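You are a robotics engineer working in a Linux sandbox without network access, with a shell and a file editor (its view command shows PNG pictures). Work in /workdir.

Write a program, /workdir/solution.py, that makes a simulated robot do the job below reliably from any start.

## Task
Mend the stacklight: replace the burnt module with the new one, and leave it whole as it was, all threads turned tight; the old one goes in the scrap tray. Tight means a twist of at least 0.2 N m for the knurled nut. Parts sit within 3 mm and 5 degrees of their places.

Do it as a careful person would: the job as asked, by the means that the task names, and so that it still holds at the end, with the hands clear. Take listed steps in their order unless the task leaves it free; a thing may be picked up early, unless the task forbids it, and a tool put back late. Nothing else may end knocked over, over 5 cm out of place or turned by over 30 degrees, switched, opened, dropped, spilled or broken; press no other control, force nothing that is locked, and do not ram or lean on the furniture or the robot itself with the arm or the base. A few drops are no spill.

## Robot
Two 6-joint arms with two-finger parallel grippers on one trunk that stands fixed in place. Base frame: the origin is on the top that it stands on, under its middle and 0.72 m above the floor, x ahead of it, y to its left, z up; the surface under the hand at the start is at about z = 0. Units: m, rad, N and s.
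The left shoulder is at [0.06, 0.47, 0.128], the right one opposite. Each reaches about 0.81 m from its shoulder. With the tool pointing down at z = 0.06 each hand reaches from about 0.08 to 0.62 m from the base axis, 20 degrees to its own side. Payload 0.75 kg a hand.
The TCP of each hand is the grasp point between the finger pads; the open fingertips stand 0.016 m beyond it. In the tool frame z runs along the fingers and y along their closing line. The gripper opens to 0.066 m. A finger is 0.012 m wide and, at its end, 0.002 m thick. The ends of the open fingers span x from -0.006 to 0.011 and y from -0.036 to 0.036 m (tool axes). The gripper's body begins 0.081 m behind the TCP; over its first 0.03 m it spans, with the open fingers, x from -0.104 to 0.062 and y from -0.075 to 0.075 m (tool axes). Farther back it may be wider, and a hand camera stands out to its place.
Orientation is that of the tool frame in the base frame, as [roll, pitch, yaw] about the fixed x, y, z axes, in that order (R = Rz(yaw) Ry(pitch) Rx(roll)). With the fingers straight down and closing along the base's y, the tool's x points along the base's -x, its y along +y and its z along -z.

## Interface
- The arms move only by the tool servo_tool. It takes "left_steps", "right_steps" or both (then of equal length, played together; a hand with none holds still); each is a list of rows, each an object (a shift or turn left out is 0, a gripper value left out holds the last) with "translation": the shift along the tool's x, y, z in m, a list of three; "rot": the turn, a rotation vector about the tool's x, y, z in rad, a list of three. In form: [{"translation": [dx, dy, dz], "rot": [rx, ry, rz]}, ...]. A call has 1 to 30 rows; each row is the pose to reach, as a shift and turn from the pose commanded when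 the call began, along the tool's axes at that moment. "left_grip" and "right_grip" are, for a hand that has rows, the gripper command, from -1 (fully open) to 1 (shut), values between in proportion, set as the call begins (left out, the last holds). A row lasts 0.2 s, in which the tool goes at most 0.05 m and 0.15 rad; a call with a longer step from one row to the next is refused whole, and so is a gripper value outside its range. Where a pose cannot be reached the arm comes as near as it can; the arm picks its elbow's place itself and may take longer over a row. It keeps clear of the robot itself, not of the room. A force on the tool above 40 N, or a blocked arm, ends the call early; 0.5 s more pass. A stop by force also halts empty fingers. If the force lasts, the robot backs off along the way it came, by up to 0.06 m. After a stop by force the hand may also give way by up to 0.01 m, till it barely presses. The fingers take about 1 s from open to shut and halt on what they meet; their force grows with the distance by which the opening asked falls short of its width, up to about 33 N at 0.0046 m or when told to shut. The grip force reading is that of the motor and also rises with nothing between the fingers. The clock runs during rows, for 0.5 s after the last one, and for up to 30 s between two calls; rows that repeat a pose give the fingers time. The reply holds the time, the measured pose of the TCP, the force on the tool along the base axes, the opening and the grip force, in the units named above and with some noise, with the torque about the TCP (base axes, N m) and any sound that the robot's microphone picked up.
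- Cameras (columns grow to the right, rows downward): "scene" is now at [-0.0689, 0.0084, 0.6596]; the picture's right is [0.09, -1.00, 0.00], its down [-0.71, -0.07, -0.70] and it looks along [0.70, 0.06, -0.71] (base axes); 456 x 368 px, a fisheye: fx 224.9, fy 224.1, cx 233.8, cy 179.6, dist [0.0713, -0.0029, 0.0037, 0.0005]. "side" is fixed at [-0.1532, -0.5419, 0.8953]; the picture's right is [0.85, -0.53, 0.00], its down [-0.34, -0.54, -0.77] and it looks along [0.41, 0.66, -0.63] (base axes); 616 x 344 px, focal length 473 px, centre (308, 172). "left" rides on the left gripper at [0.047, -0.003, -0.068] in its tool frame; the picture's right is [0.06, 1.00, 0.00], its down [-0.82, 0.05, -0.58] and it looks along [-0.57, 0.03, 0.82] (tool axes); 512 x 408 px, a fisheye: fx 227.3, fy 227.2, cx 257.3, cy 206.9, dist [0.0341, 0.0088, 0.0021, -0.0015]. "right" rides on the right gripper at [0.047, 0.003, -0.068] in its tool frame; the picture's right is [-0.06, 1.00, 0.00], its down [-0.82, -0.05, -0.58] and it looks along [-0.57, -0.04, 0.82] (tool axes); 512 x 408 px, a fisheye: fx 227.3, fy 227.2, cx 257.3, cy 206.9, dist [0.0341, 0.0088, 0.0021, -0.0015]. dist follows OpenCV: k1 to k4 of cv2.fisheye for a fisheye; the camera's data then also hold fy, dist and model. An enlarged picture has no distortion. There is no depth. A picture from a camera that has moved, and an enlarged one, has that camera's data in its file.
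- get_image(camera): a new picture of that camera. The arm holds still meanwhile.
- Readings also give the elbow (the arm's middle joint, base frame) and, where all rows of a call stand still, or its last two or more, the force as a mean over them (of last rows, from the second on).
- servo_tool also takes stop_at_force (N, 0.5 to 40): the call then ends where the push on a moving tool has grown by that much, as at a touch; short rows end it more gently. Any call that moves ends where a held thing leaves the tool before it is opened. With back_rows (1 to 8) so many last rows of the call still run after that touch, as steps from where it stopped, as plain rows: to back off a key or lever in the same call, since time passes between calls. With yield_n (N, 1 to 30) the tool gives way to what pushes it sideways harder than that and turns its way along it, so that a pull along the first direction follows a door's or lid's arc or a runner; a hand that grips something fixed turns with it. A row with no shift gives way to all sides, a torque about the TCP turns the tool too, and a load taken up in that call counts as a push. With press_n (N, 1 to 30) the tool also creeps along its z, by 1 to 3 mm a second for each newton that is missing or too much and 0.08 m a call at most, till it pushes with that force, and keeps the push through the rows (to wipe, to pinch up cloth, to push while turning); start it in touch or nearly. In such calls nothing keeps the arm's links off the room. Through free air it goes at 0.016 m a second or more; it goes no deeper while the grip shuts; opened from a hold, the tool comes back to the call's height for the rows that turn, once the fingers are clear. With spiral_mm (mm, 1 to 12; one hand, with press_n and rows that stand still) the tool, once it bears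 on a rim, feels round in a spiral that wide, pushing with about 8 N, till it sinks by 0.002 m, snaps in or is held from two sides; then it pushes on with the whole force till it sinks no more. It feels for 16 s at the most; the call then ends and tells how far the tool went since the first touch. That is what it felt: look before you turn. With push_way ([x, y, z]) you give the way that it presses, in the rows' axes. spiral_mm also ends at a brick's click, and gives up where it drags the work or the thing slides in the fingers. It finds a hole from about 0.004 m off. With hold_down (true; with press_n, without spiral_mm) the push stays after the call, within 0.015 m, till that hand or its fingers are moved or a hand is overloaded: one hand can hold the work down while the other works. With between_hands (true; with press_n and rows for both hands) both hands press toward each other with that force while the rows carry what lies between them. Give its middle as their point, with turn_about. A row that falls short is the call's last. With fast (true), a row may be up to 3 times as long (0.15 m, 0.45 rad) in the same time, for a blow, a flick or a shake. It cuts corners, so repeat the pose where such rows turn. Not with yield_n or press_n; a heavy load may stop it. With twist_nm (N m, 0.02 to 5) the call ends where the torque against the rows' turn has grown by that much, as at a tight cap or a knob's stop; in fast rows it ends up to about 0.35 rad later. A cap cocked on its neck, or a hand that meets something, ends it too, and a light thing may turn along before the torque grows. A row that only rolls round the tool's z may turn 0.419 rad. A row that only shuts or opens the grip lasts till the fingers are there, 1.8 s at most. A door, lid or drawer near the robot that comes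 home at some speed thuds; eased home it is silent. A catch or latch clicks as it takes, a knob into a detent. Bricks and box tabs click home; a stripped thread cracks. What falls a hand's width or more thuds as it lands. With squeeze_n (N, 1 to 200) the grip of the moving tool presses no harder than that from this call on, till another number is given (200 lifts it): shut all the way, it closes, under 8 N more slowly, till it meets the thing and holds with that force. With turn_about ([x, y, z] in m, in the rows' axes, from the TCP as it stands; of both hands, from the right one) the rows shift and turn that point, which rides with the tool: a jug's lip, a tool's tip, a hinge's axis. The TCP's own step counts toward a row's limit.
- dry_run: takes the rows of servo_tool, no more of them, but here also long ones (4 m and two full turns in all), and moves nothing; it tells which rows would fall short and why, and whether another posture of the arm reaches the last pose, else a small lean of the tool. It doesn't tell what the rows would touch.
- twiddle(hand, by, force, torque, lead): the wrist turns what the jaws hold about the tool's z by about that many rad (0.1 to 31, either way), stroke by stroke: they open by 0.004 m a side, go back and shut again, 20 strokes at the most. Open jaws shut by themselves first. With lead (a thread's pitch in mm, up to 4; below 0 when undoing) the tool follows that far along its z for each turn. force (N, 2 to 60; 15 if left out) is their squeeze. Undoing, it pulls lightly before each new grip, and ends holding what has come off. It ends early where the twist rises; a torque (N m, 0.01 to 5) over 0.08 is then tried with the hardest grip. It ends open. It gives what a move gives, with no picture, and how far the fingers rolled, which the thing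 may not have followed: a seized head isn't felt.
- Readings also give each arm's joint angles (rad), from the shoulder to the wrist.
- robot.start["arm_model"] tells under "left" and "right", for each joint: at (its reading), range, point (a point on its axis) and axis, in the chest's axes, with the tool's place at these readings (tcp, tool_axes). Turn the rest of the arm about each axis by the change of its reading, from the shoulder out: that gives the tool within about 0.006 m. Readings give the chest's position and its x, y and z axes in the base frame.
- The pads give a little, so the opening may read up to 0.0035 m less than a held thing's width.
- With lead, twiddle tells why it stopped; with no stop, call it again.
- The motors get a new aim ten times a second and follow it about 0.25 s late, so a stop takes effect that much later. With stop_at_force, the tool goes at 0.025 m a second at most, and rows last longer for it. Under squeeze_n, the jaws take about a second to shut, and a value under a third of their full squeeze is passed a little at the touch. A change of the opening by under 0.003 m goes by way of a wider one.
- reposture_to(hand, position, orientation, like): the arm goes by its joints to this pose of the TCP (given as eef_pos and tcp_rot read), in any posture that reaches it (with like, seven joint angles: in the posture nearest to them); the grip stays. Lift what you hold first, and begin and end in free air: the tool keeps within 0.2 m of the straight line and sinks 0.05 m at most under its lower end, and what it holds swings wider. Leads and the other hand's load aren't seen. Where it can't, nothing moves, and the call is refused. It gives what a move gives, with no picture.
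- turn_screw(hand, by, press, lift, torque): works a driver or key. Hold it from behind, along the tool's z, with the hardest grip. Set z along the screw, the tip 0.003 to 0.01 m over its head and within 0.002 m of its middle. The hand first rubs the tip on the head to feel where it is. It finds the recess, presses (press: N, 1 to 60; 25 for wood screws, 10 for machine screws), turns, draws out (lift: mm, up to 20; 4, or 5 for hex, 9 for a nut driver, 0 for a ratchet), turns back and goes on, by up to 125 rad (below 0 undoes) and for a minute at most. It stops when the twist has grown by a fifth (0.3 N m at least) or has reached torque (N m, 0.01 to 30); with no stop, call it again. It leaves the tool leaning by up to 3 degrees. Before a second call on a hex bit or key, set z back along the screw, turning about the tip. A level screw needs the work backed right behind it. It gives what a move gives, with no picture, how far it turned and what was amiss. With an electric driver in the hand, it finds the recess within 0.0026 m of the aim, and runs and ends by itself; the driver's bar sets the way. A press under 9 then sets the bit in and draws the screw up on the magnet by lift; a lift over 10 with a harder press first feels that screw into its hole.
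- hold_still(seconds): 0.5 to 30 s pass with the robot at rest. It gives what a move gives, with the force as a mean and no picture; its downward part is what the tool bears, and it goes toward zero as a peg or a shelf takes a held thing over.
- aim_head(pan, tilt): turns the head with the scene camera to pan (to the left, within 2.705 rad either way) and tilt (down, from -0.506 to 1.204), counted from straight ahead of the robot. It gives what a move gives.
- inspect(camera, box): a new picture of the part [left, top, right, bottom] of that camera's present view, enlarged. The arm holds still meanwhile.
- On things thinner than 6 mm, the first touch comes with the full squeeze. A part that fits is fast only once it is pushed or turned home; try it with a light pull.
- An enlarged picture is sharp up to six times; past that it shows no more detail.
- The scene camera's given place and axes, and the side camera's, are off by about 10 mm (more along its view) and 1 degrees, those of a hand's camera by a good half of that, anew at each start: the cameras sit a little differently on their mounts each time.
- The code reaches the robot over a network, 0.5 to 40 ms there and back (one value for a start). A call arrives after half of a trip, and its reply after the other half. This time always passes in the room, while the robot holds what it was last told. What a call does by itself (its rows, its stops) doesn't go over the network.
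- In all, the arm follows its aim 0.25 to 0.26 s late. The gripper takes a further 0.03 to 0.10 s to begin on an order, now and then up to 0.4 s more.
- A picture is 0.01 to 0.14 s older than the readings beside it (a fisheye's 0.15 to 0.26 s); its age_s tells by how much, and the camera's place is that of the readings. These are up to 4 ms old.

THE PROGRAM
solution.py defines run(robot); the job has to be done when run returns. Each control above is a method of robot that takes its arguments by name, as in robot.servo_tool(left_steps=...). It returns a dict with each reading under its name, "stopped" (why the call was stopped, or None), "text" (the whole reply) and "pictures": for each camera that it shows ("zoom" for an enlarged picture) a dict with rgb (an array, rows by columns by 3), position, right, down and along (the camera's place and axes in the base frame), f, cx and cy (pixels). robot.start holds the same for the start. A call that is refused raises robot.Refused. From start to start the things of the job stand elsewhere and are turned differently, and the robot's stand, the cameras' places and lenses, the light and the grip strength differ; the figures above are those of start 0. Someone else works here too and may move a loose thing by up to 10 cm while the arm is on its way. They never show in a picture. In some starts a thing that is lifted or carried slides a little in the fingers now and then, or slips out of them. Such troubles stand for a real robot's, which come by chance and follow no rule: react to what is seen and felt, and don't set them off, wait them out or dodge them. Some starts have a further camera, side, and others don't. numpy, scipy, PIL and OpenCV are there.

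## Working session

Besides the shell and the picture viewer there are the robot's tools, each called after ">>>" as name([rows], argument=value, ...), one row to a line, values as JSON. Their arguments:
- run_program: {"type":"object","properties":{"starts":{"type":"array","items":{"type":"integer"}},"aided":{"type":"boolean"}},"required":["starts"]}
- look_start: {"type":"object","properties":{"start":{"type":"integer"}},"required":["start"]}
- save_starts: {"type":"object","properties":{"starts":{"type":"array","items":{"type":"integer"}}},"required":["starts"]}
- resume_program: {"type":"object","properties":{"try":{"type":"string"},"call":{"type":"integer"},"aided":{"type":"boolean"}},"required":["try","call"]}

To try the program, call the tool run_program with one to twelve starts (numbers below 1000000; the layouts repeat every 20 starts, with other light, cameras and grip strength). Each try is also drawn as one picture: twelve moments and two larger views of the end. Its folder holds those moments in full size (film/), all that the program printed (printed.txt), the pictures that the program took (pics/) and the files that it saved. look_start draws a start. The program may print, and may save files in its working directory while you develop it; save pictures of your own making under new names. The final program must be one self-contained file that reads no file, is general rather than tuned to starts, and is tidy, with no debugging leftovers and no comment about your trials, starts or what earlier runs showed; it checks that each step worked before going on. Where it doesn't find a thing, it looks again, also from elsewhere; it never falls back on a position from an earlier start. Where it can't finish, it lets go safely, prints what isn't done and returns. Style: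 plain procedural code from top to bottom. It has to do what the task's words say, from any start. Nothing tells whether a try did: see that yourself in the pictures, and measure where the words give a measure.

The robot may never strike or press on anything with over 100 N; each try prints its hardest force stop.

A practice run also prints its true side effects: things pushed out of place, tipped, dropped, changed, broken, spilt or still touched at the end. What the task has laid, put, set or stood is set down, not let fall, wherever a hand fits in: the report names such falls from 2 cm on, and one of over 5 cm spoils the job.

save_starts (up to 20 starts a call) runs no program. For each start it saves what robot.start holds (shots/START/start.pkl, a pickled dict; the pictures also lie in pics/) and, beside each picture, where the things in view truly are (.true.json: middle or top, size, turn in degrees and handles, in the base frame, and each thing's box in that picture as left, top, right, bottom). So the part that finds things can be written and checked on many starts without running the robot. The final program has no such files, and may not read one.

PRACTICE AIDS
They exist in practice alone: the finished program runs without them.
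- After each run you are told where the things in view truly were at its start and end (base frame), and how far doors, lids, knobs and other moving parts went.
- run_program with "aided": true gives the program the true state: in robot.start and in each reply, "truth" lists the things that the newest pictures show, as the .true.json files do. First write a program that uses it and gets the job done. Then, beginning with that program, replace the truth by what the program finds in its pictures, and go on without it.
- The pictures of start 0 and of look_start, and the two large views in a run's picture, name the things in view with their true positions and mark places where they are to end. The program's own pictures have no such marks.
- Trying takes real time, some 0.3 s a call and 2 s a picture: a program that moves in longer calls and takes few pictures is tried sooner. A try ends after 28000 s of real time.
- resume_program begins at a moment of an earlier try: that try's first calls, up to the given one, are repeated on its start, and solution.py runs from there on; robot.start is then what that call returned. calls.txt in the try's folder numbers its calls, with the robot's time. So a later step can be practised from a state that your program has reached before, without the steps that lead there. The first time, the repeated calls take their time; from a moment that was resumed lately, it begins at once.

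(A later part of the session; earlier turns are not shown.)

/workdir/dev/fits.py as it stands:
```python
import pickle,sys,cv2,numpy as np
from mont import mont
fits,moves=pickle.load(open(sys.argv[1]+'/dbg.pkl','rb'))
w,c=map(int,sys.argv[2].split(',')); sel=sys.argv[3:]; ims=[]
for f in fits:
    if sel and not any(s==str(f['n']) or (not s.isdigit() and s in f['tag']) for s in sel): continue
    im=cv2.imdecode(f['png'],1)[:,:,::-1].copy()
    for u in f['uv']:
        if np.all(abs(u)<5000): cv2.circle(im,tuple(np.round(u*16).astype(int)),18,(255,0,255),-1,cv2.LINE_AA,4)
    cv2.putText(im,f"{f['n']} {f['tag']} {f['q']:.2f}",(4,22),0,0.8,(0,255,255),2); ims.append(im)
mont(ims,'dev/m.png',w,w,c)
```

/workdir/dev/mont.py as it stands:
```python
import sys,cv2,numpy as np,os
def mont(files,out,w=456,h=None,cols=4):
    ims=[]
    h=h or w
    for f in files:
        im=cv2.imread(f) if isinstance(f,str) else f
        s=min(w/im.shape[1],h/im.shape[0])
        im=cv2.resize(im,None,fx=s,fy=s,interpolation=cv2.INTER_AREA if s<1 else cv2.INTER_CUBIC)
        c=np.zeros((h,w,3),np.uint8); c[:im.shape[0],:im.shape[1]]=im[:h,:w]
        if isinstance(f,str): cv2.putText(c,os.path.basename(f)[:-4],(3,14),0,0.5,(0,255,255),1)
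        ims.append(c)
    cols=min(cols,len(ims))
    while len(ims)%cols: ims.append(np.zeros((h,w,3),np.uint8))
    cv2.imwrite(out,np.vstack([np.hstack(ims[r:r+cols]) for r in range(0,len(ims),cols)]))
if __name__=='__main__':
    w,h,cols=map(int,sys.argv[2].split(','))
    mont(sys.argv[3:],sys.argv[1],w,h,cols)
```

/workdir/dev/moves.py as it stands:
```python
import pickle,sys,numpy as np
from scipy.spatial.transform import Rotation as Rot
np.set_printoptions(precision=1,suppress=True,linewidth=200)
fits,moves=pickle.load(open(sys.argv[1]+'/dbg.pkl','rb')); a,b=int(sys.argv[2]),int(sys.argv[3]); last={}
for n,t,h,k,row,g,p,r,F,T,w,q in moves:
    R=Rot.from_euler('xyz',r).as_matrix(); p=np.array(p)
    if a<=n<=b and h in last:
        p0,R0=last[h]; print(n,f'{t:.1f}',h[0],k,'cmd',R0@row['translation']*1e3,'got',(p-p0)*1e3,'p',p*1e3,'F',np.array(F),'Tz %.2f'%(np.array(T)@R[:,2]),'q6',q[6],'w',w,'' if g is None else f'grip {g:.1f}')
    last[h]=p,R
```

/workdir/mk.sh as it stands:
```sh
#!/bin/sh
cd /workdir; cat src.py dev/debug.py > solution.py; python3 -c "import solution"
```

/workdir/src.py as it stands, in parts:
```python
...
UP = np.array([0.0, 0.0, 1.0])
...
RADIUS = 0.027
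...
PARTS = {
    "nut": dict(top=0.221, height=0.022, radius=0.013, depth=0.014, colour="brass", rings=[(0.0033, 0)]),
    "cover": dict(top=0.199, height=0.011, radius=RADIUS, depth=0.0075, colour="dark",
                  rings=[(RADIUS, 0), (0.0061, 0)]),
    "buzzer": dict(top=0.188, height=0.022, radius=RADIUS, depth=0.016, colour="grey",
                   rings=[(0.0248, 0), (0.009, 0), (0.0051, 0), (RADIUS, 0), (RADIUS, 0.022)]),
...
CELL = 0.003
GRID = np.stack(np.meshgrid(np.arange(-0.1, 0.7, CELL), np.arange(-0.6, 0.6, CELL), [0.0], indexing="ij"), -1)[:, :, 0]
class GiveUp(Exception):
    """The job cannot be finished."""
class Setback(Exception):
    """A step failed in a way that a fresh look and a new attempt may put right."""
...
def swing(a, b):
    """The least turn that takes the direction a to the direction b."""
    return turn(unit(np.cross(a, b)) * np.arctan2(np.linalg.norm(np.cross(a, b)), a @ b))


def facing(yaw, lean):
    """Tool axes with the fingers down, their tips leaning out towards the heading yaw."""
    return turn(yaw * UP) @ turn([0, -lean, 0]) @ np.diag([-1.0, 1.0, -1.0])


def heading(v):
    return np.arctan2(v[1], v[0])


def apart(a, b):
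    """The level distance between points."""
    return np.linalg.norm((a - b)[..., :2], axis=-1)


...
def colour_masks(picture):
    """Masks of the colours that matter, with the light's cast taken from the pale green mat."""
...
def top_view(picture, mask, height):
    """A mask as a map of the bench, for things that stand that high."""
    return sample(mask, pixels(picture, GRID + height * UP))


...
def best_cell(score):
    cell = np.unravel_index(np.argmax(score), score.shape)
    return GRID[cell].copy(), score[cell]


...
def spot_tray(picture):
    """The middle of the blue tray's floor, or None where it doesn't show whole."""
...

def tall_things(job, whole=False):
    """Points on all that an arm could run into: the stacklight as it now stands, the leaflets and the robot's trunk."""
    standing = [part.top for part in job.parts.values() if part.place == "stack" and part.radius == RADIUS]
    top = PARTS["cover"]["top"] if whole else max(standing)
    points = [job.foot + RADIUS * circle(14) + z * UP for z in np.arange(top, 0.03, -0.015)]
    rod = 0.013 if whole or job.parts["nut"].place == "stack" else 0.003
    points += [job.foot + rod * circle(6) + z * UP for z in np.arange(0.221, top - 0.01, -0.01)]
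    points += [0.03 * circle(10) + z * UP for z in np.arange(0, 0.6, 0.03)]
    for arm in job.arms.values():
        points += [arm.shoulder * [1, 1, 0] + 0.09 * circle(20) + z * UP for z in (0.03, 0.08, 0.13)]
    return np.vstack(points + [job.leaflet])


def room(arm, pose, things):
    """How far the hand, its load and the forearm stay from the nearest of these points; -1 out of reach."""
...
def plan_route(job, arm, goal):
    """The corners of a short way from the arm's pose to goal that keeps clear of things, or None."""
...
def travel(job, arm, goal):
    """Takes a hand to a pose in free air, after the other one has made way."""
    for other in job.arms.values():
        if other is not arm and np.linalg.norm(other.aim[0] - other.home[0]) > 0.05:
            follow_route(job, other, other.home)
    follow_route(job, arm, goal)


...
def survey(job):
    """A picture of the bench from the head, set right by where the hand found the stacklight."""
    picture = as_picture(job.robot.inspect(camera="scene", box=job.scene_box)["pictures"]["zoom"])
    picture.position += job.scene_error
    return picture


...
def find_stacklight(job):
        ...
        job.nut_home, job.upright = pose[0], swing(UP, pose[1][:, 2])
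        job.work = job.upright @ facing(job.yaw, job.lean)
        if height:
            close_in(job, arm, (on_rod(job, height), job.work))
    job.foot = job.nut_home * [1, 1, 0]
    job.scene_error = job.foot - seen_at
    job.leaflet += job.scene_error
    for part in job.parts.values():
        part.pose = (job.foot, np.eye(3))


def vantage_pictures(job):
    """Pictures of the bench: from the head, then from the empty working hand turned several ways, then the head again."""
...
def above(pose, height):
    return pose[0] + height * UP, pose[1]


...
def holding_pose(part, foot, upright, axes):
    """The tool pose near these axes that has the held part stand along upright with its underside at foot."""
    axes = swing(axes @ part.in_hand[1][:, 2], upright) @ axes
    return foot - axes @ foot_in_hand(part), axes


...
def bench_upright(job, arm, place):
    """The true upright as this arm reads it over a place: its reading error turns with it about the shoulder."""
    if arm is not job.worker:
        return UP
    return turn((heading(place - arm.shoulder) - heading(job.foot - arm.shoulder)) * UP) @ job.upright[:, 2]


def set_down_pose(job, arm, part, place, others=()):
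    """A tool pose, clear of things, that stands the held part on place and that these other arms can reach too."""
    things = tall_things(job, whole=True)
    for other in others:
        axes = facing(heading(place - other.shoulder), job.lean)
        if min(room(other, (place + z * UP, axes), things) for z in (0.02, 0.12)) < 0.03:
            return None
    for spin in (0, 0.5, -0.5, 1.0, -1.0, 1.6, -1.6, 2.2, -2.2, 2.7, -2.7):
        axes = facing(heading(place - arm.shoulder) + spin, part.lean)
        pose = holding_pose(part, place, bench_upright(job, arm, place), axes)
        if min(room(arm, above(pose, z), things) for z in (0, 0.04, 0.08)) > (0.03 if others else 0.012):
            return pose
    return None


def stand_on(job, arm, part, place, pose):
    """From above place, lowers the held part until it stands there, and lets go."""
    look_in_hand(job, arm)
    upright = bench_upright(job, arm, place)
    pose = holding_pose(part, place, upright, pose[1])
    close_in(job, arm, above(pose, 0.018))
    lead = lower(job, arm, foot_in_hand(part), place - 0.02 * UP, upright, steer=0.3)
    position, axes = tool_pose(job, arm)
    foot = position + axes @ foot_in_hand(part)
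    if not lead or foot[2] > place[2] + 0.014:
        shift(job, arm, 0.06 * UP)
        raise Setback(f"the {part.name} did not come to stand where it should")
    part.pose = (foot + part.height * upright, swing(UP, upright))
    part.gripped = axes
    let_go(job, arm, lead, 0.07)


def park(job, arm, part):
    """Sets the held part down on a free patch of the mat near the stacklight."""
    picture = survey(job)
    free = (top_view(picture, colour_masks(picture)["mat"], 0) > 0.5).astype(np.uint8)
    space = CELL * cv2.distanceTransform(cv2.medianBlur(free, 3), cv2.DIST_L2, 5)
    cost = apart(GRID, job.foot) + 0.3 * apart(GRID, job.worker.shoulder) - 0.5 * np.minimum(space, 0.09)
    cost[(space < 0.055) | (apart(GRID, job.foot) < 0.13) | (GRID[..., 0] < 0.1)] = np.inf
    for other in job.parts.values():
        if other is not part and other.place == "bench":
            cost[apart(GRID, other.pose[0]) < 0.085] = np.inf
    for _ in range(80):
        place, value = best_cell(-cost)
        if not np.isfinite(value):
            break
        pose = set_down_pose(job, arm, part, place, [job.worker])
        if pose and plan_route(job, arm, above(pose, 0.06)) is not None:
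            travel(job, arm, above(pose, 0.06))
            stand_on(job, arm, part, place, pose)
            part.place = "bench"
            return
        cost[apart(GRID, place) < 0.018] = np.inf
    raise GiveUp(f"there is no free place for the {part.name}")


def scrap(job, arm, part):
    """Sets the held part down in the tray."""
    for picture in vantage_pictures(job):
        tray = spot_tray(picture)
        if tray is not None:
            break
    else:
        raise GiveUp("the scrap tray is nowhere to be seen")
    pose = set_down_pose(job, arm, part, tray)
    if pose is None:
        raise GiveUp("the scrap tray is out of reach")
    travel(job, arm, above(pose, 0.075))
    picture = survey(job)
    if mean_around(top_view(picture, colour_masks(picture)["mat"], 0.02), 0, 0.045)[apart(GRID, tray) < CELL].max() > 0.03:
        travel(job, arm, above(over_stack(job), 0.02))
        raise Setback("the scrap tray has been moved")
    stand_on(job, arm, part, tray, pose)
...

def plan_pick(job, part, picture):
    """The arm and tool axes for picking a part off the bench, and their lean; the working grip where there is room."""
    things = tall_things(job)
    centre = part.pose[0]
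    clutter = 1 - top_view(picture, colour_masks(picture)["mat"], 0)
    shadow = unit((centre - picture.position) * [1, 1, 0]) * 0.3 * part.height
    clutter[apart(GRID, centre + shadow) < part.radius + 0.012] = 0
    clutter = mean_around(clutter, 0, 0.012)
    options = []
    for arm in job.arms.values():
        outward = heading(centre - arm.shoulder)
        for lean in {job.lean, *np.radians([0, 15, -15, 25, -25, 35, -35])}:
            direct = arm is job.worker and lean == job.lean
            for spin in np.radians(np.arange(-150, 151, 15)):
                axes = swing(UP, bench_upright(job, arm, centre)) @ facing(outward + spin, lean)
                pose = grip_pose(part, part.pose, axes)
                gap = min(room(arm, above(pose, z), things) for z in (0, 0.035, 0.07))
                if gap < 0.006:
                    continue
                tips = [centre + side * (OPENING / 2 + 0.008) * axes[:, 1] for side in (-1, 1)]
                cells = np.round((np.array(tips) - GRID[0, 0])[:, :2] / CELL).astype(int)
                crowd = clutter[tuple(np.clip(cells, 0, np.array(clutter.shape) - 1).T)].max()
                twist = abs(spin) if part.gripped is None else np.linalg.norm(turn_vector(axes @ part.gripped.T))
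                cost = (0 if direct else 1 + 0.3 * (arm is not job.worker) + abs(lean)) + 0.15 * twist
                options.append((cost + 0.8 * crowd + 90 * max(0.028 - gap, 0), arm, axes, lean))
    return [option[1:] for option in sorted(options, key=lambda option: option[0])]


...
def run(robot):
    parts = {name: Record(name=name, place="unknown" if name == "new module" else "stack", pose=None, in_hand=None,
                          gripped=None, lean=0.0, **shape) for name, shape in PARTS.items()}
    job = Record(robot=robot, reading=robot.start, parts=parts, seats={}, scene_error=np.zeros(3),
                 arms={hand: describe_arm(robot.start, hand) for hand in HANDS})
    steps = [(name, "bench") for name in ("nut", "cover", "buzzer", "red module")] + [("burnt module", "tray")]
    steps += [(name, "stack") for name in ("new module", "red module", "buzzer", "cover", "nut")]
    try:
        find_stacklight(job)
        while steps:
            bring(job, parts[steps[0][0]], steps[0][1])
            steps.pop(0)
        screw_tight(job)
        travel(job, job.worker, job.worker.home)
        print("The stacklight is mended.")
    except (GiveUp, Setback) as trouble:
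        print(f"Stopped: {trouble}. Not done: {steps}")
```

```bash
cd /workdir && python3 - <<'E'
s=open('src.py').read()
def rep(a,b,n=1):
    global s
    assert s.count(a)==n,(a,s.count(a))
    s=s.replace(a,b)
def between(a,b,new):
    global s
    i=s.index(a); j=s.index(b,i); s=s[:i]+new+s[j:]
rep('def tall_things(job, whole=False):','def tall_things(job):')
rep('''    standing = [part.top for part in job.parts.values() if part.place == "stack" and part.radius == RADIUS]
    top = PARTS["cover"]["top"] if whole else max(standing)
''','''    top = max(part.top for part in job.parts.values() if part.place == "stack" and part.radius == RADIUS)
''')
rep('rod = 0.013 if whole or job.parts','rod = 0.013 if job.parts')
between('def set_down_pose(','def stand_on(','''def room_over(job, grasp, place):
    """The room that a grasp (an arm and its hand's lean) has when it comes down on a place of the bench."""
    arm, lean = grasp
    axes, things = facing(heading(place - arm.shoulder), lean), tall_things(job)
    return min(room(arm, (place + z * UP, axes), things) for z in (0.025, 0.12))


def set_down_pose(job, arm, part, place, margin):
    """A tool pose that stands the held part on place and keeps that far from things, or None."""
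    things = tall_things(job)
    for spin in (0, 0.5, -0.5, 1.0, -1.0, 1.6, -1.6, 2.2, -2.2, 2.7, -2.7):
        axes = facing(heading(place - arm.shoulder) + spin, part.lean)
        pose = holding_pose(part, place, bench_upright(job, arm, place), axes)
        if min(room(arm, above(pose, z), things) for z in (0, 0.04, 0.08)) > margin:
            return pose
    return None


''')
between('def park(','def plan_pick(','''def park(job, arm, part):
    """Sets the held part down on a free patch of the mat, where the grasp that it needs next can take it."""
    picture = survey(job)
    free = (top_view(picture, colour_masks(picture)["mat"], 0) > 0.5).astype(np.uint8)
    space = CELL * cv2.distanceTransform(cv2.medianBlur(free, 3), cv2.DIST_L2, 5)
    farther = np.maximum(apart(GRID, arm.shoulder), apart(GRID, part.grasp[0].shoulder))
    cost = apart(GRID, job.foot) + 0.3 * farther + 2 * np.maximum(farther - 0.48, 0) - 0.5 * np.minimum(space, 0.09)
    cost[(space < 0.055) | (apart(GRID, job.foot) < 0.13) | (GRID[..., 0] < 0.1)] = np.inf
    for other in job.parts.values():
        if other.place == "bench":
            cost[apart(GRID, other.pose[0]) < 0.085] = np.inf
    for _ in range(150):
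        place, value = best_cell(-cost)
        if not np.isfinite(value):
            break
        pose = room_over(job, part.grasp, place) > 0.03 and set_down_pose(job, arm, part, place, 0.03)
        if pose and plan_route(job, arm, above(pose, 0.06)) is not None:
            travel(job, arm, above(pose, 0.06))
            stand_on(job, arm, part, place, pose)
            return
        cost[apart(GRID, place) < 0.018] = np.inf
    raise GiveUp(f"there is no free place for the {part.name}")


def find_tray(job):
    for picture in vantage_pictures(job):
        tray = spot_tray(picture)
        if tray is not None:
            return tray
    raise GiveUp("the scrap tray is nowhere to be seen")


def scrap(job, arm, part):
    """Sets the held part down in the tray, or parks it for another grasp where this one has no room there."""
    tray = find_tray(job)
    grasps = [(other, lean) for other in job.arms.values() for lean in np.radians([0, 15, 25])]
    part.grasp = max(grasps, key=lambda grasp: min(room_over(job, grasp, tray), 0.035) - 0.01 * grasp[1])
    best = room_over(job, part.grasp, tray)
    if best < 0.008:
        raise GiveUp("the scrap tray is out of reach")
    pose = set_down_pose(job, arm, part, tray, min(0.02, 0.6 * best))
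    if pose is None:
        park(job, arm, part)
        return
    travel(job, arm, above(pose, 0.075))
    picture = survey(job)
    if top_view(picture, colour_masks(picture)["mat"], 0.02)[apart(GRID, tray) < 0.045].mean() > 0.03:
        travel(job, arm, arm.home)
        raise Setback("the scrap tray has been moved")
    stand_on(job, arm, part, tray, pose)
    travel(job, arm, arm.home)
    if apart(find_tray(job), part.pose[0]) < 0.035:
        part.place = "tray"


''')
rep('''    part.pose = (foot + part.height * upright, swing(UP, upright))
    part.gripped = axes
''','''    part.place, part.pose, part.gripped = "bench", (foot + part.height * upright, swing(UP, upright)), axes
''')
rep('''and their lean; the working grip where there is room."""''','''and their lean; best first."""''')
rep('for lean in {job.lean, *np.radians([0, 15, -15, 25, -25, 35, -35])}:','for lean in {part.grasp[1], *np.radians([0, 15, -15, 25, -25, 35, -35])}:')
rep('direct = arm is job.worker and lean == job.lean','direct = arm is part.grasp[0] and lean == part.grasp[1]')
rep('0.3 * (arm is not job.worker)','0.3 * (arm is not part.grasp[0])')
rep('''        part.pose = (job.foot, np.eye(3))
''','''        part.pose, part.grasp = (job.foot, np.eye(3)), (arm, job.lean)
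''')
rep('gripped=None, lean=0.0,','gripped=None, grasp=None, lean=0.0,')
open('src.py','w').write(s)
E
./mk.sh; tail -8 runs/017_start0/calls.txt | cut -c1-150
```

```text
208 237.8 s servo_tool
209 239.3 s servo_tool
210 240.4 s hold_still
211 240.4 s inspect
212 243.9 s servo_tool
213 245.0 s hold_still
214 245.0 s inspect
215 245.2 s inspect
```

>>> run_program(starts=[0], aided=true)

```text
start 0: the program ran to its end; ended at 630 s after 545 calls; force stops 0; side effects: none; picture: runs/018_start0/film.png
truly, at the start (base frame, m): green module middle [0.266, 0.14, 0.086], turned -90.0 degrees; new module middle [0.15, 0.075, 0.016], turned 59.0 degrees; red module middle [0.266, 0.14, 0.15], turned -90.0 degrees; buzzer module middle [0.266, 0.14, 0.177], turned -90.0 degrees; stacklight cover middle [0.266, 0.14, 0.193], turned -90.0 degrees; knurled nut middle [0.266, 0.14, 0.21], turned -90.0 degrees; burnt module middle [0.266, 0.14, 0.118], turned -90.0 degrees; scrap tray top [0.341, -0.015, 0.004], turned -90.0 degrees; thumb nut middle [0.216, -0.43, 0.011], turned -90.0 degrees; flanged bush middle [0.241, -0.348, 0.018], turned -90.0 degrees; flanged bush middle [0.241, -0.292, 0.018], turned -90.0 degrees; ring gear middle [0.386, -0.27, 0.012], turned -90.0 degrees; gear set leaflet middle [0.615, -0.49, 0.133], turned -90.0 degrees; flanged bush middle [0.241, -0.236, 0.018], turned -90.0 degrees; flanged bush middle [0.241, -0.18, 0.018], turned -90.0 degrees; stacklight leaflet middle [0.559, 0.063, 0.133], turned -90.0 degrees
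truly, at the end (base frame, m): green module middle [0.266, 0.14, 0.086], turned -90.0 degrees; new module middle [0.266, 0.139, 0.118], turned 150.0 degrees; red module middle [0.266, 0.14, 0.15], turned -133.0 degrees; buzzer module middle [0.265, 0.14, 0.177], turned -91.0 degrees; stacklight cover middle [0.265, 0.14, 0.193], turned -91.0 degrees; knurled nut middle [0.255, 0.156, 0.21], turned 77.0 degrees; burnt module middle [0.332, -0.02, 0.02], turned 15.0 degrees; scrap tray top [0.341, -0.015, 0.004], turned -90.0 degrees; thumb nut middle [0.216, -0.43, 0.011], turned -90.0 degrees; flanged bush middle [0.241, -0.348, 0.018], turned -90.0 degrees; flanged bush middle [0.241, -0.292, 0.018], turned -90.0 degrees; ring gear middle [0.386, -0.27, 0.012], turned -90.0 degrees; gear set leaflet middle [0.615, -0.49, 0.133], turned -90.0 degrees; flanged bush middle [0.241, -0.236, 0.018], turned -90.0 degrees; flanged bush middle [0.241, -0.18, 0.018], turned -90.0 degrees
526.9 regain_footing nut
[473] t=526.9 thread_on nut
   [476] look nut q=0.37 d=[ 2.5 -4.7  0.1] tilt=[-0.6  1.1] hand=[-4.7  0.5  4. ] true [0.265, 0.139, 0.26] yaw 77.0 tilt 179 err [ 2.  -5.2 -9.3]
   [478] look nut q=0.48 d=[  5.4 -10.6  -7.4] tilt=[-3.  -3.6] hand=[-11.1  -0.1  11.6] true [0.265, 0.139, 0.26] yaw 77.0 tilt 179 err [  4.9 -11.2 -16.8]
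Setback: the nut does not show properly in the hand.
[478] t=532.0 regain_footing nut
[478] t=532.0 thread_on nut
   [481] look nut q=0.37 d=[ 3.  -5.2 -1.3] tilt=[2.  2.7] hand=[-5.5  0.7  5.3] true [0.265, 0.139, 0.26] yaw 77.0 tilt 179 err [  2.8  -5.9 -10.5]
   [483] look nut q=0.45 d=[  6.7 -11.5 -10.3] tilt=[-2.1  1.9] hand=[-12.8   0.4  14.5] true [0.265, 0.139, 0.26] yaw 77.0 tilt 179 err [  6.5 -12.2 -19.5]
Setback: the nut does not show properly in the hand.
[483] t=537.1 regain_footing nut
[483] t=537.1 thread_on nut
   [486] look nut q=0.31 d=[ 2.5 -4.5 -0.9] tilt=[0.2 4.7] hand=[-4.8  0.5  5. ] true [0.265, 0.139, 0.26] yaw 77.0 tilt 179 err [  2.5  -5.3 -10.1]
   [488] look nut q=0.51 d=[  6.8 -11.9 -10.6] tilt=[-1.4  0.4] hand=[-13.3   0.4  14.7] true [0.265, 0.139, 0.26] yaw 77.0 tilt 179 err [  6.9 -12.7 -19.8]
   [490-494] lower f0=4.7 lead=0.0 off=[ 0.2  0.4 -0.2] F=[5.9, -11.1, 4.6]
   [495-508] lower f0=4.6 lead=8.4 off=[0.4 0.  1.7] F=[4.3, -6.6, 10.2]
   [512] look nut q=0.17 d=[-3.1 -4.3 -3. ] tilt=[-0.1 -0.1] hand=[-18.8  -4.3  45.8] true [0.255, 0.156, 0.21] yaw 77.0 tilt 180 err [  7.1 -21.8  -2.9]
Setback: the nut does not show in its place.
[512] t=561.2 regain_footing nut
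   [515] look nut q=0.14 d=[-2.4 -3.8 -2.1] tilt=[-0.1 -0.1] hand=[-4.3 -3.9 36.3] true [0.255, 0.156, 0.21] yaw 77.0 tilt 180 err [  7.8 -21.3  -2. ]
[515] t=563.8 pick_up nut
   [523] look nut q=0.35 d=[ 32.4  16.3 -11.6] tilt=[  0.1 -14.7] hand=[ 4.9 36.5 73.3] true [0.255, 0.156, 0.21] yaw 77.0 tilt 180 err [  91.4 -187.7 -210.6]
   [531] look nut q=0.26 d=[ 28.5  23.5 -13. ] tilt=[-0.5 -3.1] hand=[12.  38.3 73.9] true [0.255, 0.156, 0.21] yaw 77.0 tilt 180 err [  81.5 -171.5 -212. ]
   [539] look nut q=0.26 d=[ 27.8  24.1 -12. ] tilt=[0.6 2. ] hand=[12.5 36.3 73.4] true [0.255, 0.156, 0.21] yaw 77.0 tilt 180 err [  80.8 -170.9 -211. ]
   [542] look nut q=0.39 d=[ 23.3  30.3 -12.5] tilt=[-10.7   1.5] hand=[19.1 33.3 74.1] true [0.255, 0.156, 0.21] yaw 77.0 tilt 180 err [  -7.7 -344.7 -211.5]
Stopped: the nut is nowhere to be found standing within reach. Not done: [('nut', 'stack')]
END t 630.0 calls 545
```

```bash
cd /workdir && cat runs/018_start0/printed.txt | cut -c1-185 | sed -n '1,200p' | awk 'NR>45' | head -125
```

```text
   [151] look buzzer q=0.91 d=[-1.3 -0.5 -0.6] tilt=[-0.5  0.1] hand=[2.1 0.1 0.5] true [0.107, 0.181, 0.072] yaw -111.0 tilt 1 err [-1.2 -2.2  0.9]
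   [153-159] lower f0=4.3 lead=2.3 off=[ 0.  -0.4 20.3] F=[-0.6, 1.2, 15.6]
[161] t=190.2 take_off red module
   [164] look red module q=0.93 d=[-0.3  0.2 -0.5] tilt=[ 0.1 -0.1] hand=[-0.  -0.4 90.1] true [0.266, 0.14, 0.15] yaw -90.0 tilt 0 err [-1.  -1.1 -0.4]
   [167] look red module q=0.89 d=[-0.  -0.   0.7] tilt=[ 0.3 -0.1] hand=[ 3.6  0.3 28.5] true [0.266, 0.14, 0.15] yaw -90.0 tilt 0 err [-1.  -1.1  0.3]
   [168-175] lower f0=4.2 lead=0.0 off=[ 0.3 -0.2  0.3] F=[-0.6, -0.4, 4.0]
   [178] look red module q=0.80 d=[-0.3 -1.1  0.6] tilt=[-0.1  0.3] hand=[ 1.8  0.1 -4.3] true [0.265, 0.14, 0.15] yaw -90.0 tilt 0 err [-0.5 -1.9  0.3]
   [181] look red module q=0.89 d=[-0.6 -0.7  0.1] tilt=[ 0.4 -0.7] hand=[ 1.8  0.1 -4.4] true [0.265, 0.139, 0.25] yaw -90.0 tilt 1 err [-1.3 -1.   0.1]
[181] t=209.5 park left red module
   [185] look red module q=0.89 d=[-0.1 -0.5 -0.3] tilt=[-0.3 -0. ] hand=[ 1.8  0.  -4.4] true [0.249, 0.341, 0.078] yaw -64.0 tilt 0 err [-0.3 -1.1  0. ]
   [187-193] lower f0=4.2 lead=2.5 off=[ 0.7 -0.4 20.1] F=[-1.5, 1.7, 18.4]
[195] t=223.2 take_off burnt module
   [198] look burnt module q=0.88 d=[-0.5 -0.1 -0.9] tilt=[ 0.1 -0.5] hand=[  0.1  -1.2 122. ] true [0.266, 0.14, 0.118] yaw -90.0 tilt 0 err [-1.1 -1.3 -0.8]
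   [201] look burnt module q=0.88 d=[ 0.  -0.   0.8] tilt=[ 0.3 -0.6] hand=[ 3.9  1.  27.8] true [0.266, 0.14, 0.118] yaw -90.0 tilt 0 err [-1.1 -1.4  0. ]
   [202-208] lower f0=4.4 lead=0.0 off=[-0.2  0.1 -0.2] F=[0.0, -1.2, 4.5]
   [211] look burnt module q=0.83 d=[-0.4 -0.5  0.4] tilt=[-0.1  0.1] hand=[1.9 0.  3.7] true [0.265, 0.14, 0.118] yaw -90.0 tilt 0 err [-0.5 -1.8  0.2]
   [214] look burnt module q=0.90 d=[-0.5 -0.7  0.4] tilt=[ 0.5 -0.9] hand=[1.9 0.  3.7] true [0.265, 0.14, 0.248] yaw -90.0 tilt 1 err [-0.4 -1.2  0.6]
[214] t=243.3 scrap left burnt module
[215] t=243.3 park left burnt module
   [219] look burnt module q=0.76 d=[-0.8 -0.  -0.3] tilt=[0.9 0.7] hand=[2.3 0.  3. ] true [0.18, -0.005, 0.076] yaw -106.0 tilt 0 err [-1.7 -0.8  0.9]
   [221-227] lower f0=4.1 lead=2.0 off=[ 0.3 -1.1 21.5] F=[1.2, -2.0, 9.2]
[229] t=257.7 pick_up burnt module
   camera right [-1.2  0.2 -4.4] 0.98
   [236] look burnt module q=0.99 d=[ 0.2 -7.8 -1.3] tilt=[-1.7  1.7] hand=[ 1.7 -4.5 62.6] true [0.177, -0.006, 0.016] yaw -106.0 tilt 0 err [ 8.2 -7.8 -1.3]
   [239] look burnt module q=0.95 d=[-1.5  1.5  0.2] tilt=[-1.7  2.1] hand=[ 1.9 -2.8 29.4] true [0.177, -0.006, 0.016] yaw -106.0 tilt 0 err [ 6.8 -6.3 -1.2]
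   [240-246] lower f0=4.7 lead=0.0 off=[-1.   0.2 -0.8] F=[1.3, 3.2, 4.9]
[248] t=282.7 scrap right burnt module
   [258] look burnt module q=0.81 d=[-0.8 -1.2  0.5] tilt=[-0.2  0.8] hand=[ 3.1 -0.2  3.1] true [0.332, -0.024, 0.091] yaw 13.0 tilt 1 err [ 4.  -4.2 -0.3]
   [260-267] lower f0=3.2 lead=2.2 off=[ 1.   0.1 20.3] F=[3.2, 4.6, 9.7]
[271] t=314.7 pick_up new module
   [276] look new module q=0.98 d=[-7.6 -0.5 -0.7] tilt=[1.2 0.8] hand=[-4.9 -4.3 69.5] true [0.15, 0.075, 0.016] yaw 59.0 tilt 0 err [-2.6 -0.5 -0.7]
   [279] look new module q=0.93 d=[ 0.3 -0.2  0.9] tilt=[-0.1 -0. ] hand=[ 1.5  0.8 23.1] true [0.15, 0.075, 0.016] yaw 59.0 tilt 0 err [-2.3 -0.7  0.2]
   [280-284] lower f0=4.1 lead=0.0 off=[-0.8  0.4 -0. ] F=[0.1, -2.1, 3.9]
[286] t=335.4 thread_on new module
   [289] look new module q=0.81 d=[-1.2  0.8  1.2] tilt=[-1.7 -1. ] hand=[ 4.2 -0.   2.8] true [0.264, 0.14, 0.256] yaw 150.0 tilt 1 err [-1.4 -1.3  0.9]
   [291-298] lower f0=4.2 lead=0.0 off=[0.4 0.2 0.4] F=[4.1, -6.9, 4.2]
   [300-307] lower f0=4.5 lead=2.8 off=[0.5 0.2 9.9] F=[1.0, -3.2, 13.1]
   [311] look new module q=0.85 d=[-0.9 -0.6 -0.4] tilt=[-0.1 -0.1] hand=[  1.3   3.  116.7] true [0.265, 0.139, 0.118] yaw 150.0 tilt 0 err [-0.6 -0.9 -0.3]
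[311] t=361.1 pick_up red module
   [315] look red module q=0.98 d=[3.5 5.9 0.7] tilt=[-0.  -0.1] hand=[-0.3  6.5 68.2] true [0.248, 0.342, 0.016] yaw -64.0 tilt 0 err [ 0.5 -0.1  0.7]
   [318] look red module q=0.97 d=[ 0.2  0.1 -0.5] tilt=[ 0.2 -0.1] hand=[ 1.7  0.9 25.7] true [0.248, 0.342, 0.016] yaw -64.0 tilt 0 err [0.7 0.  0.2]
   [319-326] lower f0=4.2 lead=0.0 off=[ 0.5  0.5 -0.2] F=[0.9, -0.4, 5.7]
[328] t=380.2 thread_on red module
   [331] look red module q=0.83 d=[ 0.1 -1.5  1.1] tilt=[-0.7  0.1] hand=[ 1.9 -0.1 -5. ] true [0.267, 0.139, 0.256] yaw -133.0 tilt 1 err [-0.6 -0.6 -0.1]
   [333-341] lower f0=4.0 lead=0.0 off=[ 0.2  0.3 -0.4] F=[4.4, -6.9, 3.5]
   [343-351] lower f0=3.3 lead=2.9 off=[ 0.6 -0.   8. ] F=[0.8, -3.1, 13.6]
   [355] look red module q=0.93 d=[-0.2  0.2 -0.1] tilt=[ 0.4 -0.1] hand=[ 0.6 -0.1 82.8] true [0.266, 0.14, 0.15] yaw -133.0 tilt 0 err [-0.9 -1.1  0. ]
[355] t=405.9 pick_up buzzer
   [359] look buzzer q=1.00 d=[-3.8 -0.7  0.1] tilt=[ 0.  -0.6] hand=[ 4.4 -7.1 67.7] true [0.105, 0.181, 0.011] yaw -112.0 tilt 0 err [-1.8 -1.7  0.1]
   [362] look buzzer q=0.98 d=[ 0.1 -0.3 -0.1] tilt=[ 0.1 -0.4] hand=[ 1.5  1.5 24.4] true [0.105, 0.181, 0.011] yaw -112.0 tilt 0 err [-1.7 -2.1  0. ]
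   [363-369] lower f0=2.6 lead=0.0 off=[ 0.1 -0.2 -0.4] F=[0.4, -0.8, 5.4]
[371] t=422.5 thread_on buzzer
   [374] look buzzer q=0.91 d=[-0.5 -0.4  0.8] tilt=[-0.6 -0.5] hand=[ 2.5 -0.  -1.2] true [0.265, 0.14, 0.251] yaw -91.0 tilt 1 err [-0.8 -0.7  0.3]
   [376-383] lower f0=4.2 lead=0.0 off=[ 0.4 -0.1  0.3] F=[4.5, -6.3, 4.7]
   [385-391] lower f0=3.3 lead=2.9 off=[-0.6  0.4  7.8] F=[5.2, -7.6, 9.7]
   [395] look buzzer q=0.93 d=[-1.  -0.  -0.3] tilt=[-0.  -0.1] hand=[ 1.2  0.2 70. ] true [0.265, 0.14, 0.177] yaw -91.0 tilt 0 err [-0.8 -1.4 -0.2]
[395] t=444.1 pick_up cover
   [399] look cover q=0.95 d=[2.4 0.7 0.6] tilt=[ 0.8 -0.6] hand=[ 2.3  2.3 68.9] true [0.31, 0.283, 0.006] yaw -38.0 tilt 0 err [ 0.4 -0.3  0.1]
   [402] look cover q=0.97 d=[ 0.1 -0.1 -0.2] tilt=[ 1.1 -0.1] hand=[ 2.9  0.2 25.5] true [0.31, 0.283, 0.006] yaw -38.0 tilt 0 err [ 0.5 -0.4 -0.1]
   [403-407] lower f0=4.4 lead=0.0 off=[ 0.2 -0.  -0.4] F=[1.4, -1.5, 4.8]
[409] t=459.7 thread_on cover
   [412] look cover q=0.86 d=[ 0.  -2.  -0.4] tilt=[-0.9  0.7] hand=[1.1 0.  9. ] true [0.266, 0.14, 0.245] yaw -91.0 tilt 1 err [-0.6 -1.5 -1. ]
   [414-422] lower f0=3.2 lead=0.0 off=[-0.2 -0.2  0.3] F=[4.3, -4.6, 4.7]
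   [424-429] lower f0=3.7 lead=1.6 off=[ 0.1 -0.5  7.2] F=[5.8, -7.8, 9.0]
   [433] look cover q=0.90 d=[-1.  -0.   0.4] tilt=[ 1.1 -0.9] hand=[-0.7 -0.5 57.6] true [0.265, 0.14, 0.194] yaw -91.0 tilt 0 err [-0.8 -1.4 -0. ]
[433] t=480.6 pick_up nut
   [437] look nut q=0.97 d=[-0.5 -0.9 -0.5] tilt=[ 0.7 -0.7] hand=[ 2.1 -1.8 68.6] true [0.179, 0.289, 0.011] yaw 154.0 tilt 0 err [-0.5 -1.9 -0.5]
   [440] look nut q=0.80 d=[ 0.1 -0.2 -0.5] tilt=[ 0.1 -0.9] hand=[ 0.3 -0.5 25.6] true [0.179, 0.289, 0.011] yaw 154.0 tilt 0 err [-0.4 -2.2 -1. ]
   [441-446] lower f0=2.2 lead=0.0 off=[-0.4 -0.1  0.3] F=[-0.3, -0.3, 4.9]
Setback: the nut left the fingers.
[448] t=496.8 regain_footing nut
   [453] look nut q=0.11 d=[-1.5 -1.4  3.2] tilt=[-0.1 -0.1] hand=[-1.2 -1.6 31.6] true [0.115, 0.268, 0.011] yaw 81.0 tilt 180 err [ 148.7 -130.8  202.3]
[453] t=503.0 pick_up nut
   [457] look nut q=0.77 d=[-1.9  3.4 -6.7] tilt=[-0.6  0.9] hand=[ 6.6 -0.8 74.5] true [0.115, 0.268, 0.011] yaw 81.0 tilt 180 err [-0.9 -0.6 -6.7]
   [460] look nut q=0.53 d=[ 0.3 -1.3 -2.6] tilt=[ 0.6 -0.5] hand=[-0.3 -1.2 27.7] true [0.115, 0.268, 0.011] yaw 81.0 tilt 180 err [-0.6 -1.9 -9.3]
   [461-466] lower f0=5.2 lead=0.1 off=[ 0.1 -0.2  1.8] F=[-0.1, 0.2, 10.8]
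[468] t=520.5 thread_on nut
   [471] look nut q=0.30 d=[ 2.4 -4.9  0. ] tilt=[-0.8  0.1] hand=[-4.8  0.2  4.3] true [0.265, 0.139, 0.26] yaw 77.0 tilt 179 err [ 1.4 -5.2 -9.9]
   [473] look nut q=0.42 d=[ 3.7 -5.9 -1.4] tilt=[3.2 1.2] hand=[-6.2  0.7  5.9] true [0.265, 0.139, 0.26] yaw 77.0 tilt 179 err [  2.7  -6.2 -11.3]
Setback: the nut does not show properly in the hand.
[473] t=526.9 regain_footing nut
[473] t=526.9 thread_on nut
   [476] look nut q=0.37 d=[ 2.5 -4.7  0.1] tilt=[-0.6  1.1] hand=[-4.7  0.5  4. ] true [0.265, 0.139, 0.26] yaw 77.0 tilt 179 err [ 2.  -5.2 -9.3]
   [478] look nut q=0.48 d=[  5.4 -10.6  -7.4] tilt=[-3.  -3.6] hand=[-11.1  -0.1  11.6] true [0.265, 0.139, 0.26] yaw 77.0 tilt 179 err [  4.9 -11.2 -16.8]
Setback: the nut does not show properly in the hand.
[478] t=532.0 regain_footing nut
[478] t=532.0 thread_on nut
   [481] look nut q=0.37 d=[ 3.  -5.2 -1.3] tilt=[2.  2.7] hand=[-5.5  0.7  5.3] true [0.265, 0.139, 0.26] yaw 77.0 tilt 179 err [  2.8  -5.9 -10.5]
   [483] look nut q=0.45 d=[  6.7 -11.5 -10.3] tilt=[-2.1  1.9] hand=[-12.8   0.4  14.5] true [0.265, 0.139, 0.26] yaw 77.0 tilt 179 err [  6.5 -12.2 -19.5]
Setback: the nut does not show properly in the hand.
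[483] t=537.1 regain_footing nut
[483] t=537.1 thread_on nut
   [486] look nut q=0.31 d=[ 2.5 -4.5 -0.9] tilt=[0.2 4.7] hand=[-4.8  0.5  5. ] true [0.265, 0.139, 0.26] yaw 77.0 tilt 179 err [  2.5  -5.3 -10.1]
   [488] look nut q=0.51 d=[  6.8 -11.9 -10.6] tilt=[-1.4  0.4] hand=[-13.3   0.4  14.7] true [0.265, 0.139, 0.26] yaw 77.0 tilt 179 err [  6.9 -12.7 -19.8]
   [490-494] lower f0=4.7 lead=0.0 off=[ 0.2  0.4 -0.2] F=[5.9, -11.1, 4.6]
   [495-508] lower f0=4.6 lead=8.4 off=[0.4 0.  1.7] F=[4.3, -6.6, 10.2]
   [512] look nut q=0.17 d=[-3.1 -4.3 -3. ] tilt=[-0.1 -0.1] hand=[-18.8  -4.3  45.8] true [0.255, 0.156, 0.21] yaw 77.0 tilt 180 err [  7.1 -21.8  -2.9]
Setback: the nut does not show in its place.
[512] t=561.2 regain_footing nut
   [515] look nut q=0.14 d=[-2.4 -3.8 -2.1] tilt=[-0.1 -0.1] hand=[-4.3 -3.9 36.3] true [0.255, 0.156, 0.21] yaw 77.0 tilt 180 err [  7.8 -21.3  -2. ]
[515] t=563.8 pick_up nut
   [523] look nut q=0.35 d=[ 32.4  16.3 -11.6] tilt=[  0.1 -14.7] hand=[ 4.9 36.5 73.3] true [0.255, 0.156, 0.21] yaw 77.0 tilt 180 err [  91.4 -187.7 -210.6]
   [531] look nut q=0.26 d=[ 28.5  23.5 -13. ] tilt=[-0.5 -3.1] hand=[12.  38.3 73.9] true [0.255, 0.156, 0.21] yaw 77.0 tilt 180 err [  81.5 -171.5 -212. ]
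   [539] look nut q=0.26 d=[ 27.8  24.1 -12. ] tilt=[0.6 2. ] hand=[12.5 36.3 73.4] true [0.255, 0.156, 0.21] yaw 77.0 tilt 180 err [  80.8 -170.9 -211. ]
   [542] look nut q=0.39 d=[ 23.3  30.3 -12.5] tilt=[-10.7   1.5] hand=[19.1 33.3 74.1] true [0.255, 0.156, 0.21] yaw 77.0 tilt 180 err [  -7.7 -344.7 -211.5]
Stopped: the nut is nowhere to be found standing within reach. Not done: [('nut', 'stack')]
END t 630.0 calls 545
```

```bash
cd /workdir && python3 dev/moves.py runs/018_start0 438 450 | cut -c1-170; python3 dev/fits.py runs/018_start0 400,3 437 440 457 460 471 362
```

```text
438 487.9 l 4 cmd [ -1.9  -0.2 -43.2] got [ -1.    0.3 -43.3] p [179.9 286.9  47.2] F [0.9 1.1 3.6] Tz 0.00 q6 0.016 w 0.066 
441 490.4 l 1 cmd [-0.9 -0.4 -4. ] got [-0.5 -0.8 -3.4] p [179.4 286.1  43.8] F [ 1.2 -0.4  5.4] Tz 0.00 q6 0.021 w 0.066 
442 491.1 l 1 cmd [-0.6  0.4 -4. ] got [-1.   0.8 -4.4] p [178.4 286.9  39.4] F [1.  0.1 4.9] Tz 0.00 q6 0.024 w 0.066 
443 491.9 l 1 cmd [ 0.2 -0.2 -4. ] got [ 0.2 -0.8 -4.1] p [178.6 286.1  35.3] F [ 0.3 -0.2  6.1] Tz -0.03 q6 0.024 w 0.066 
444 492.6 l 1 cmd [ 0.   0.5 -4. ] got [-0.6  0.6 -3.4] p [178.  286.7  31.9] F [-0.7 -0.1  5.9] Tz -0.04 q6 0.024 w 0.066 
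445 493.3 l 1 cmd [ 0.5  0.1 -4. ] got [ 0.5 -0.4 -4.4] p [178.5 286.3  27.5] F [-0.3 -1.1  5.7] Tz -0.04 q6 0.024 w 0.066 
446 494.0 l 1 cmd [ 0.1  0.5 -4. ] got [-0.3  0.5 -4.1] p [178.2 286.8  23.4] F [-0.3 -0.3  4.9] Tz -0.07 q6 0.023 w 0.066 
447 495.3 l 1 cmd [0. 0. 0.] got [-0.2  1.5 -1.3] p [178.  288.3  22.1] F [ 1.3 -2.4  4.2] Tz 0.03 q6 0.014 w 0.0251 grip 1.0
448 496.8 l 5 cmd [-0.6  0.1 60. ] got [-2.   3.4 54.9] p [176.  291.7  77. ] F [ 1.2 -1.2 -6.8] Tz -0.00 q6 0.012 w 0.0038 
449 498.4 l 1 cmd [0. 0. 0.] got [-0.3 -0.8  1.6] p [175.7 290.9  78.6] F [-3.3  1.7 -4. ] Tz 0.02 q6 0.01 w 0.0658 grip -1.0
450 499.1 l 1 cmd [-0.  -0.1  9.2] got [0.3 0.4 7.3] p [176.  291.3  85.9] F [ 1.1 -1.1 -6.2] Tz -0.00 q6 0.01 w 0.0658 
```

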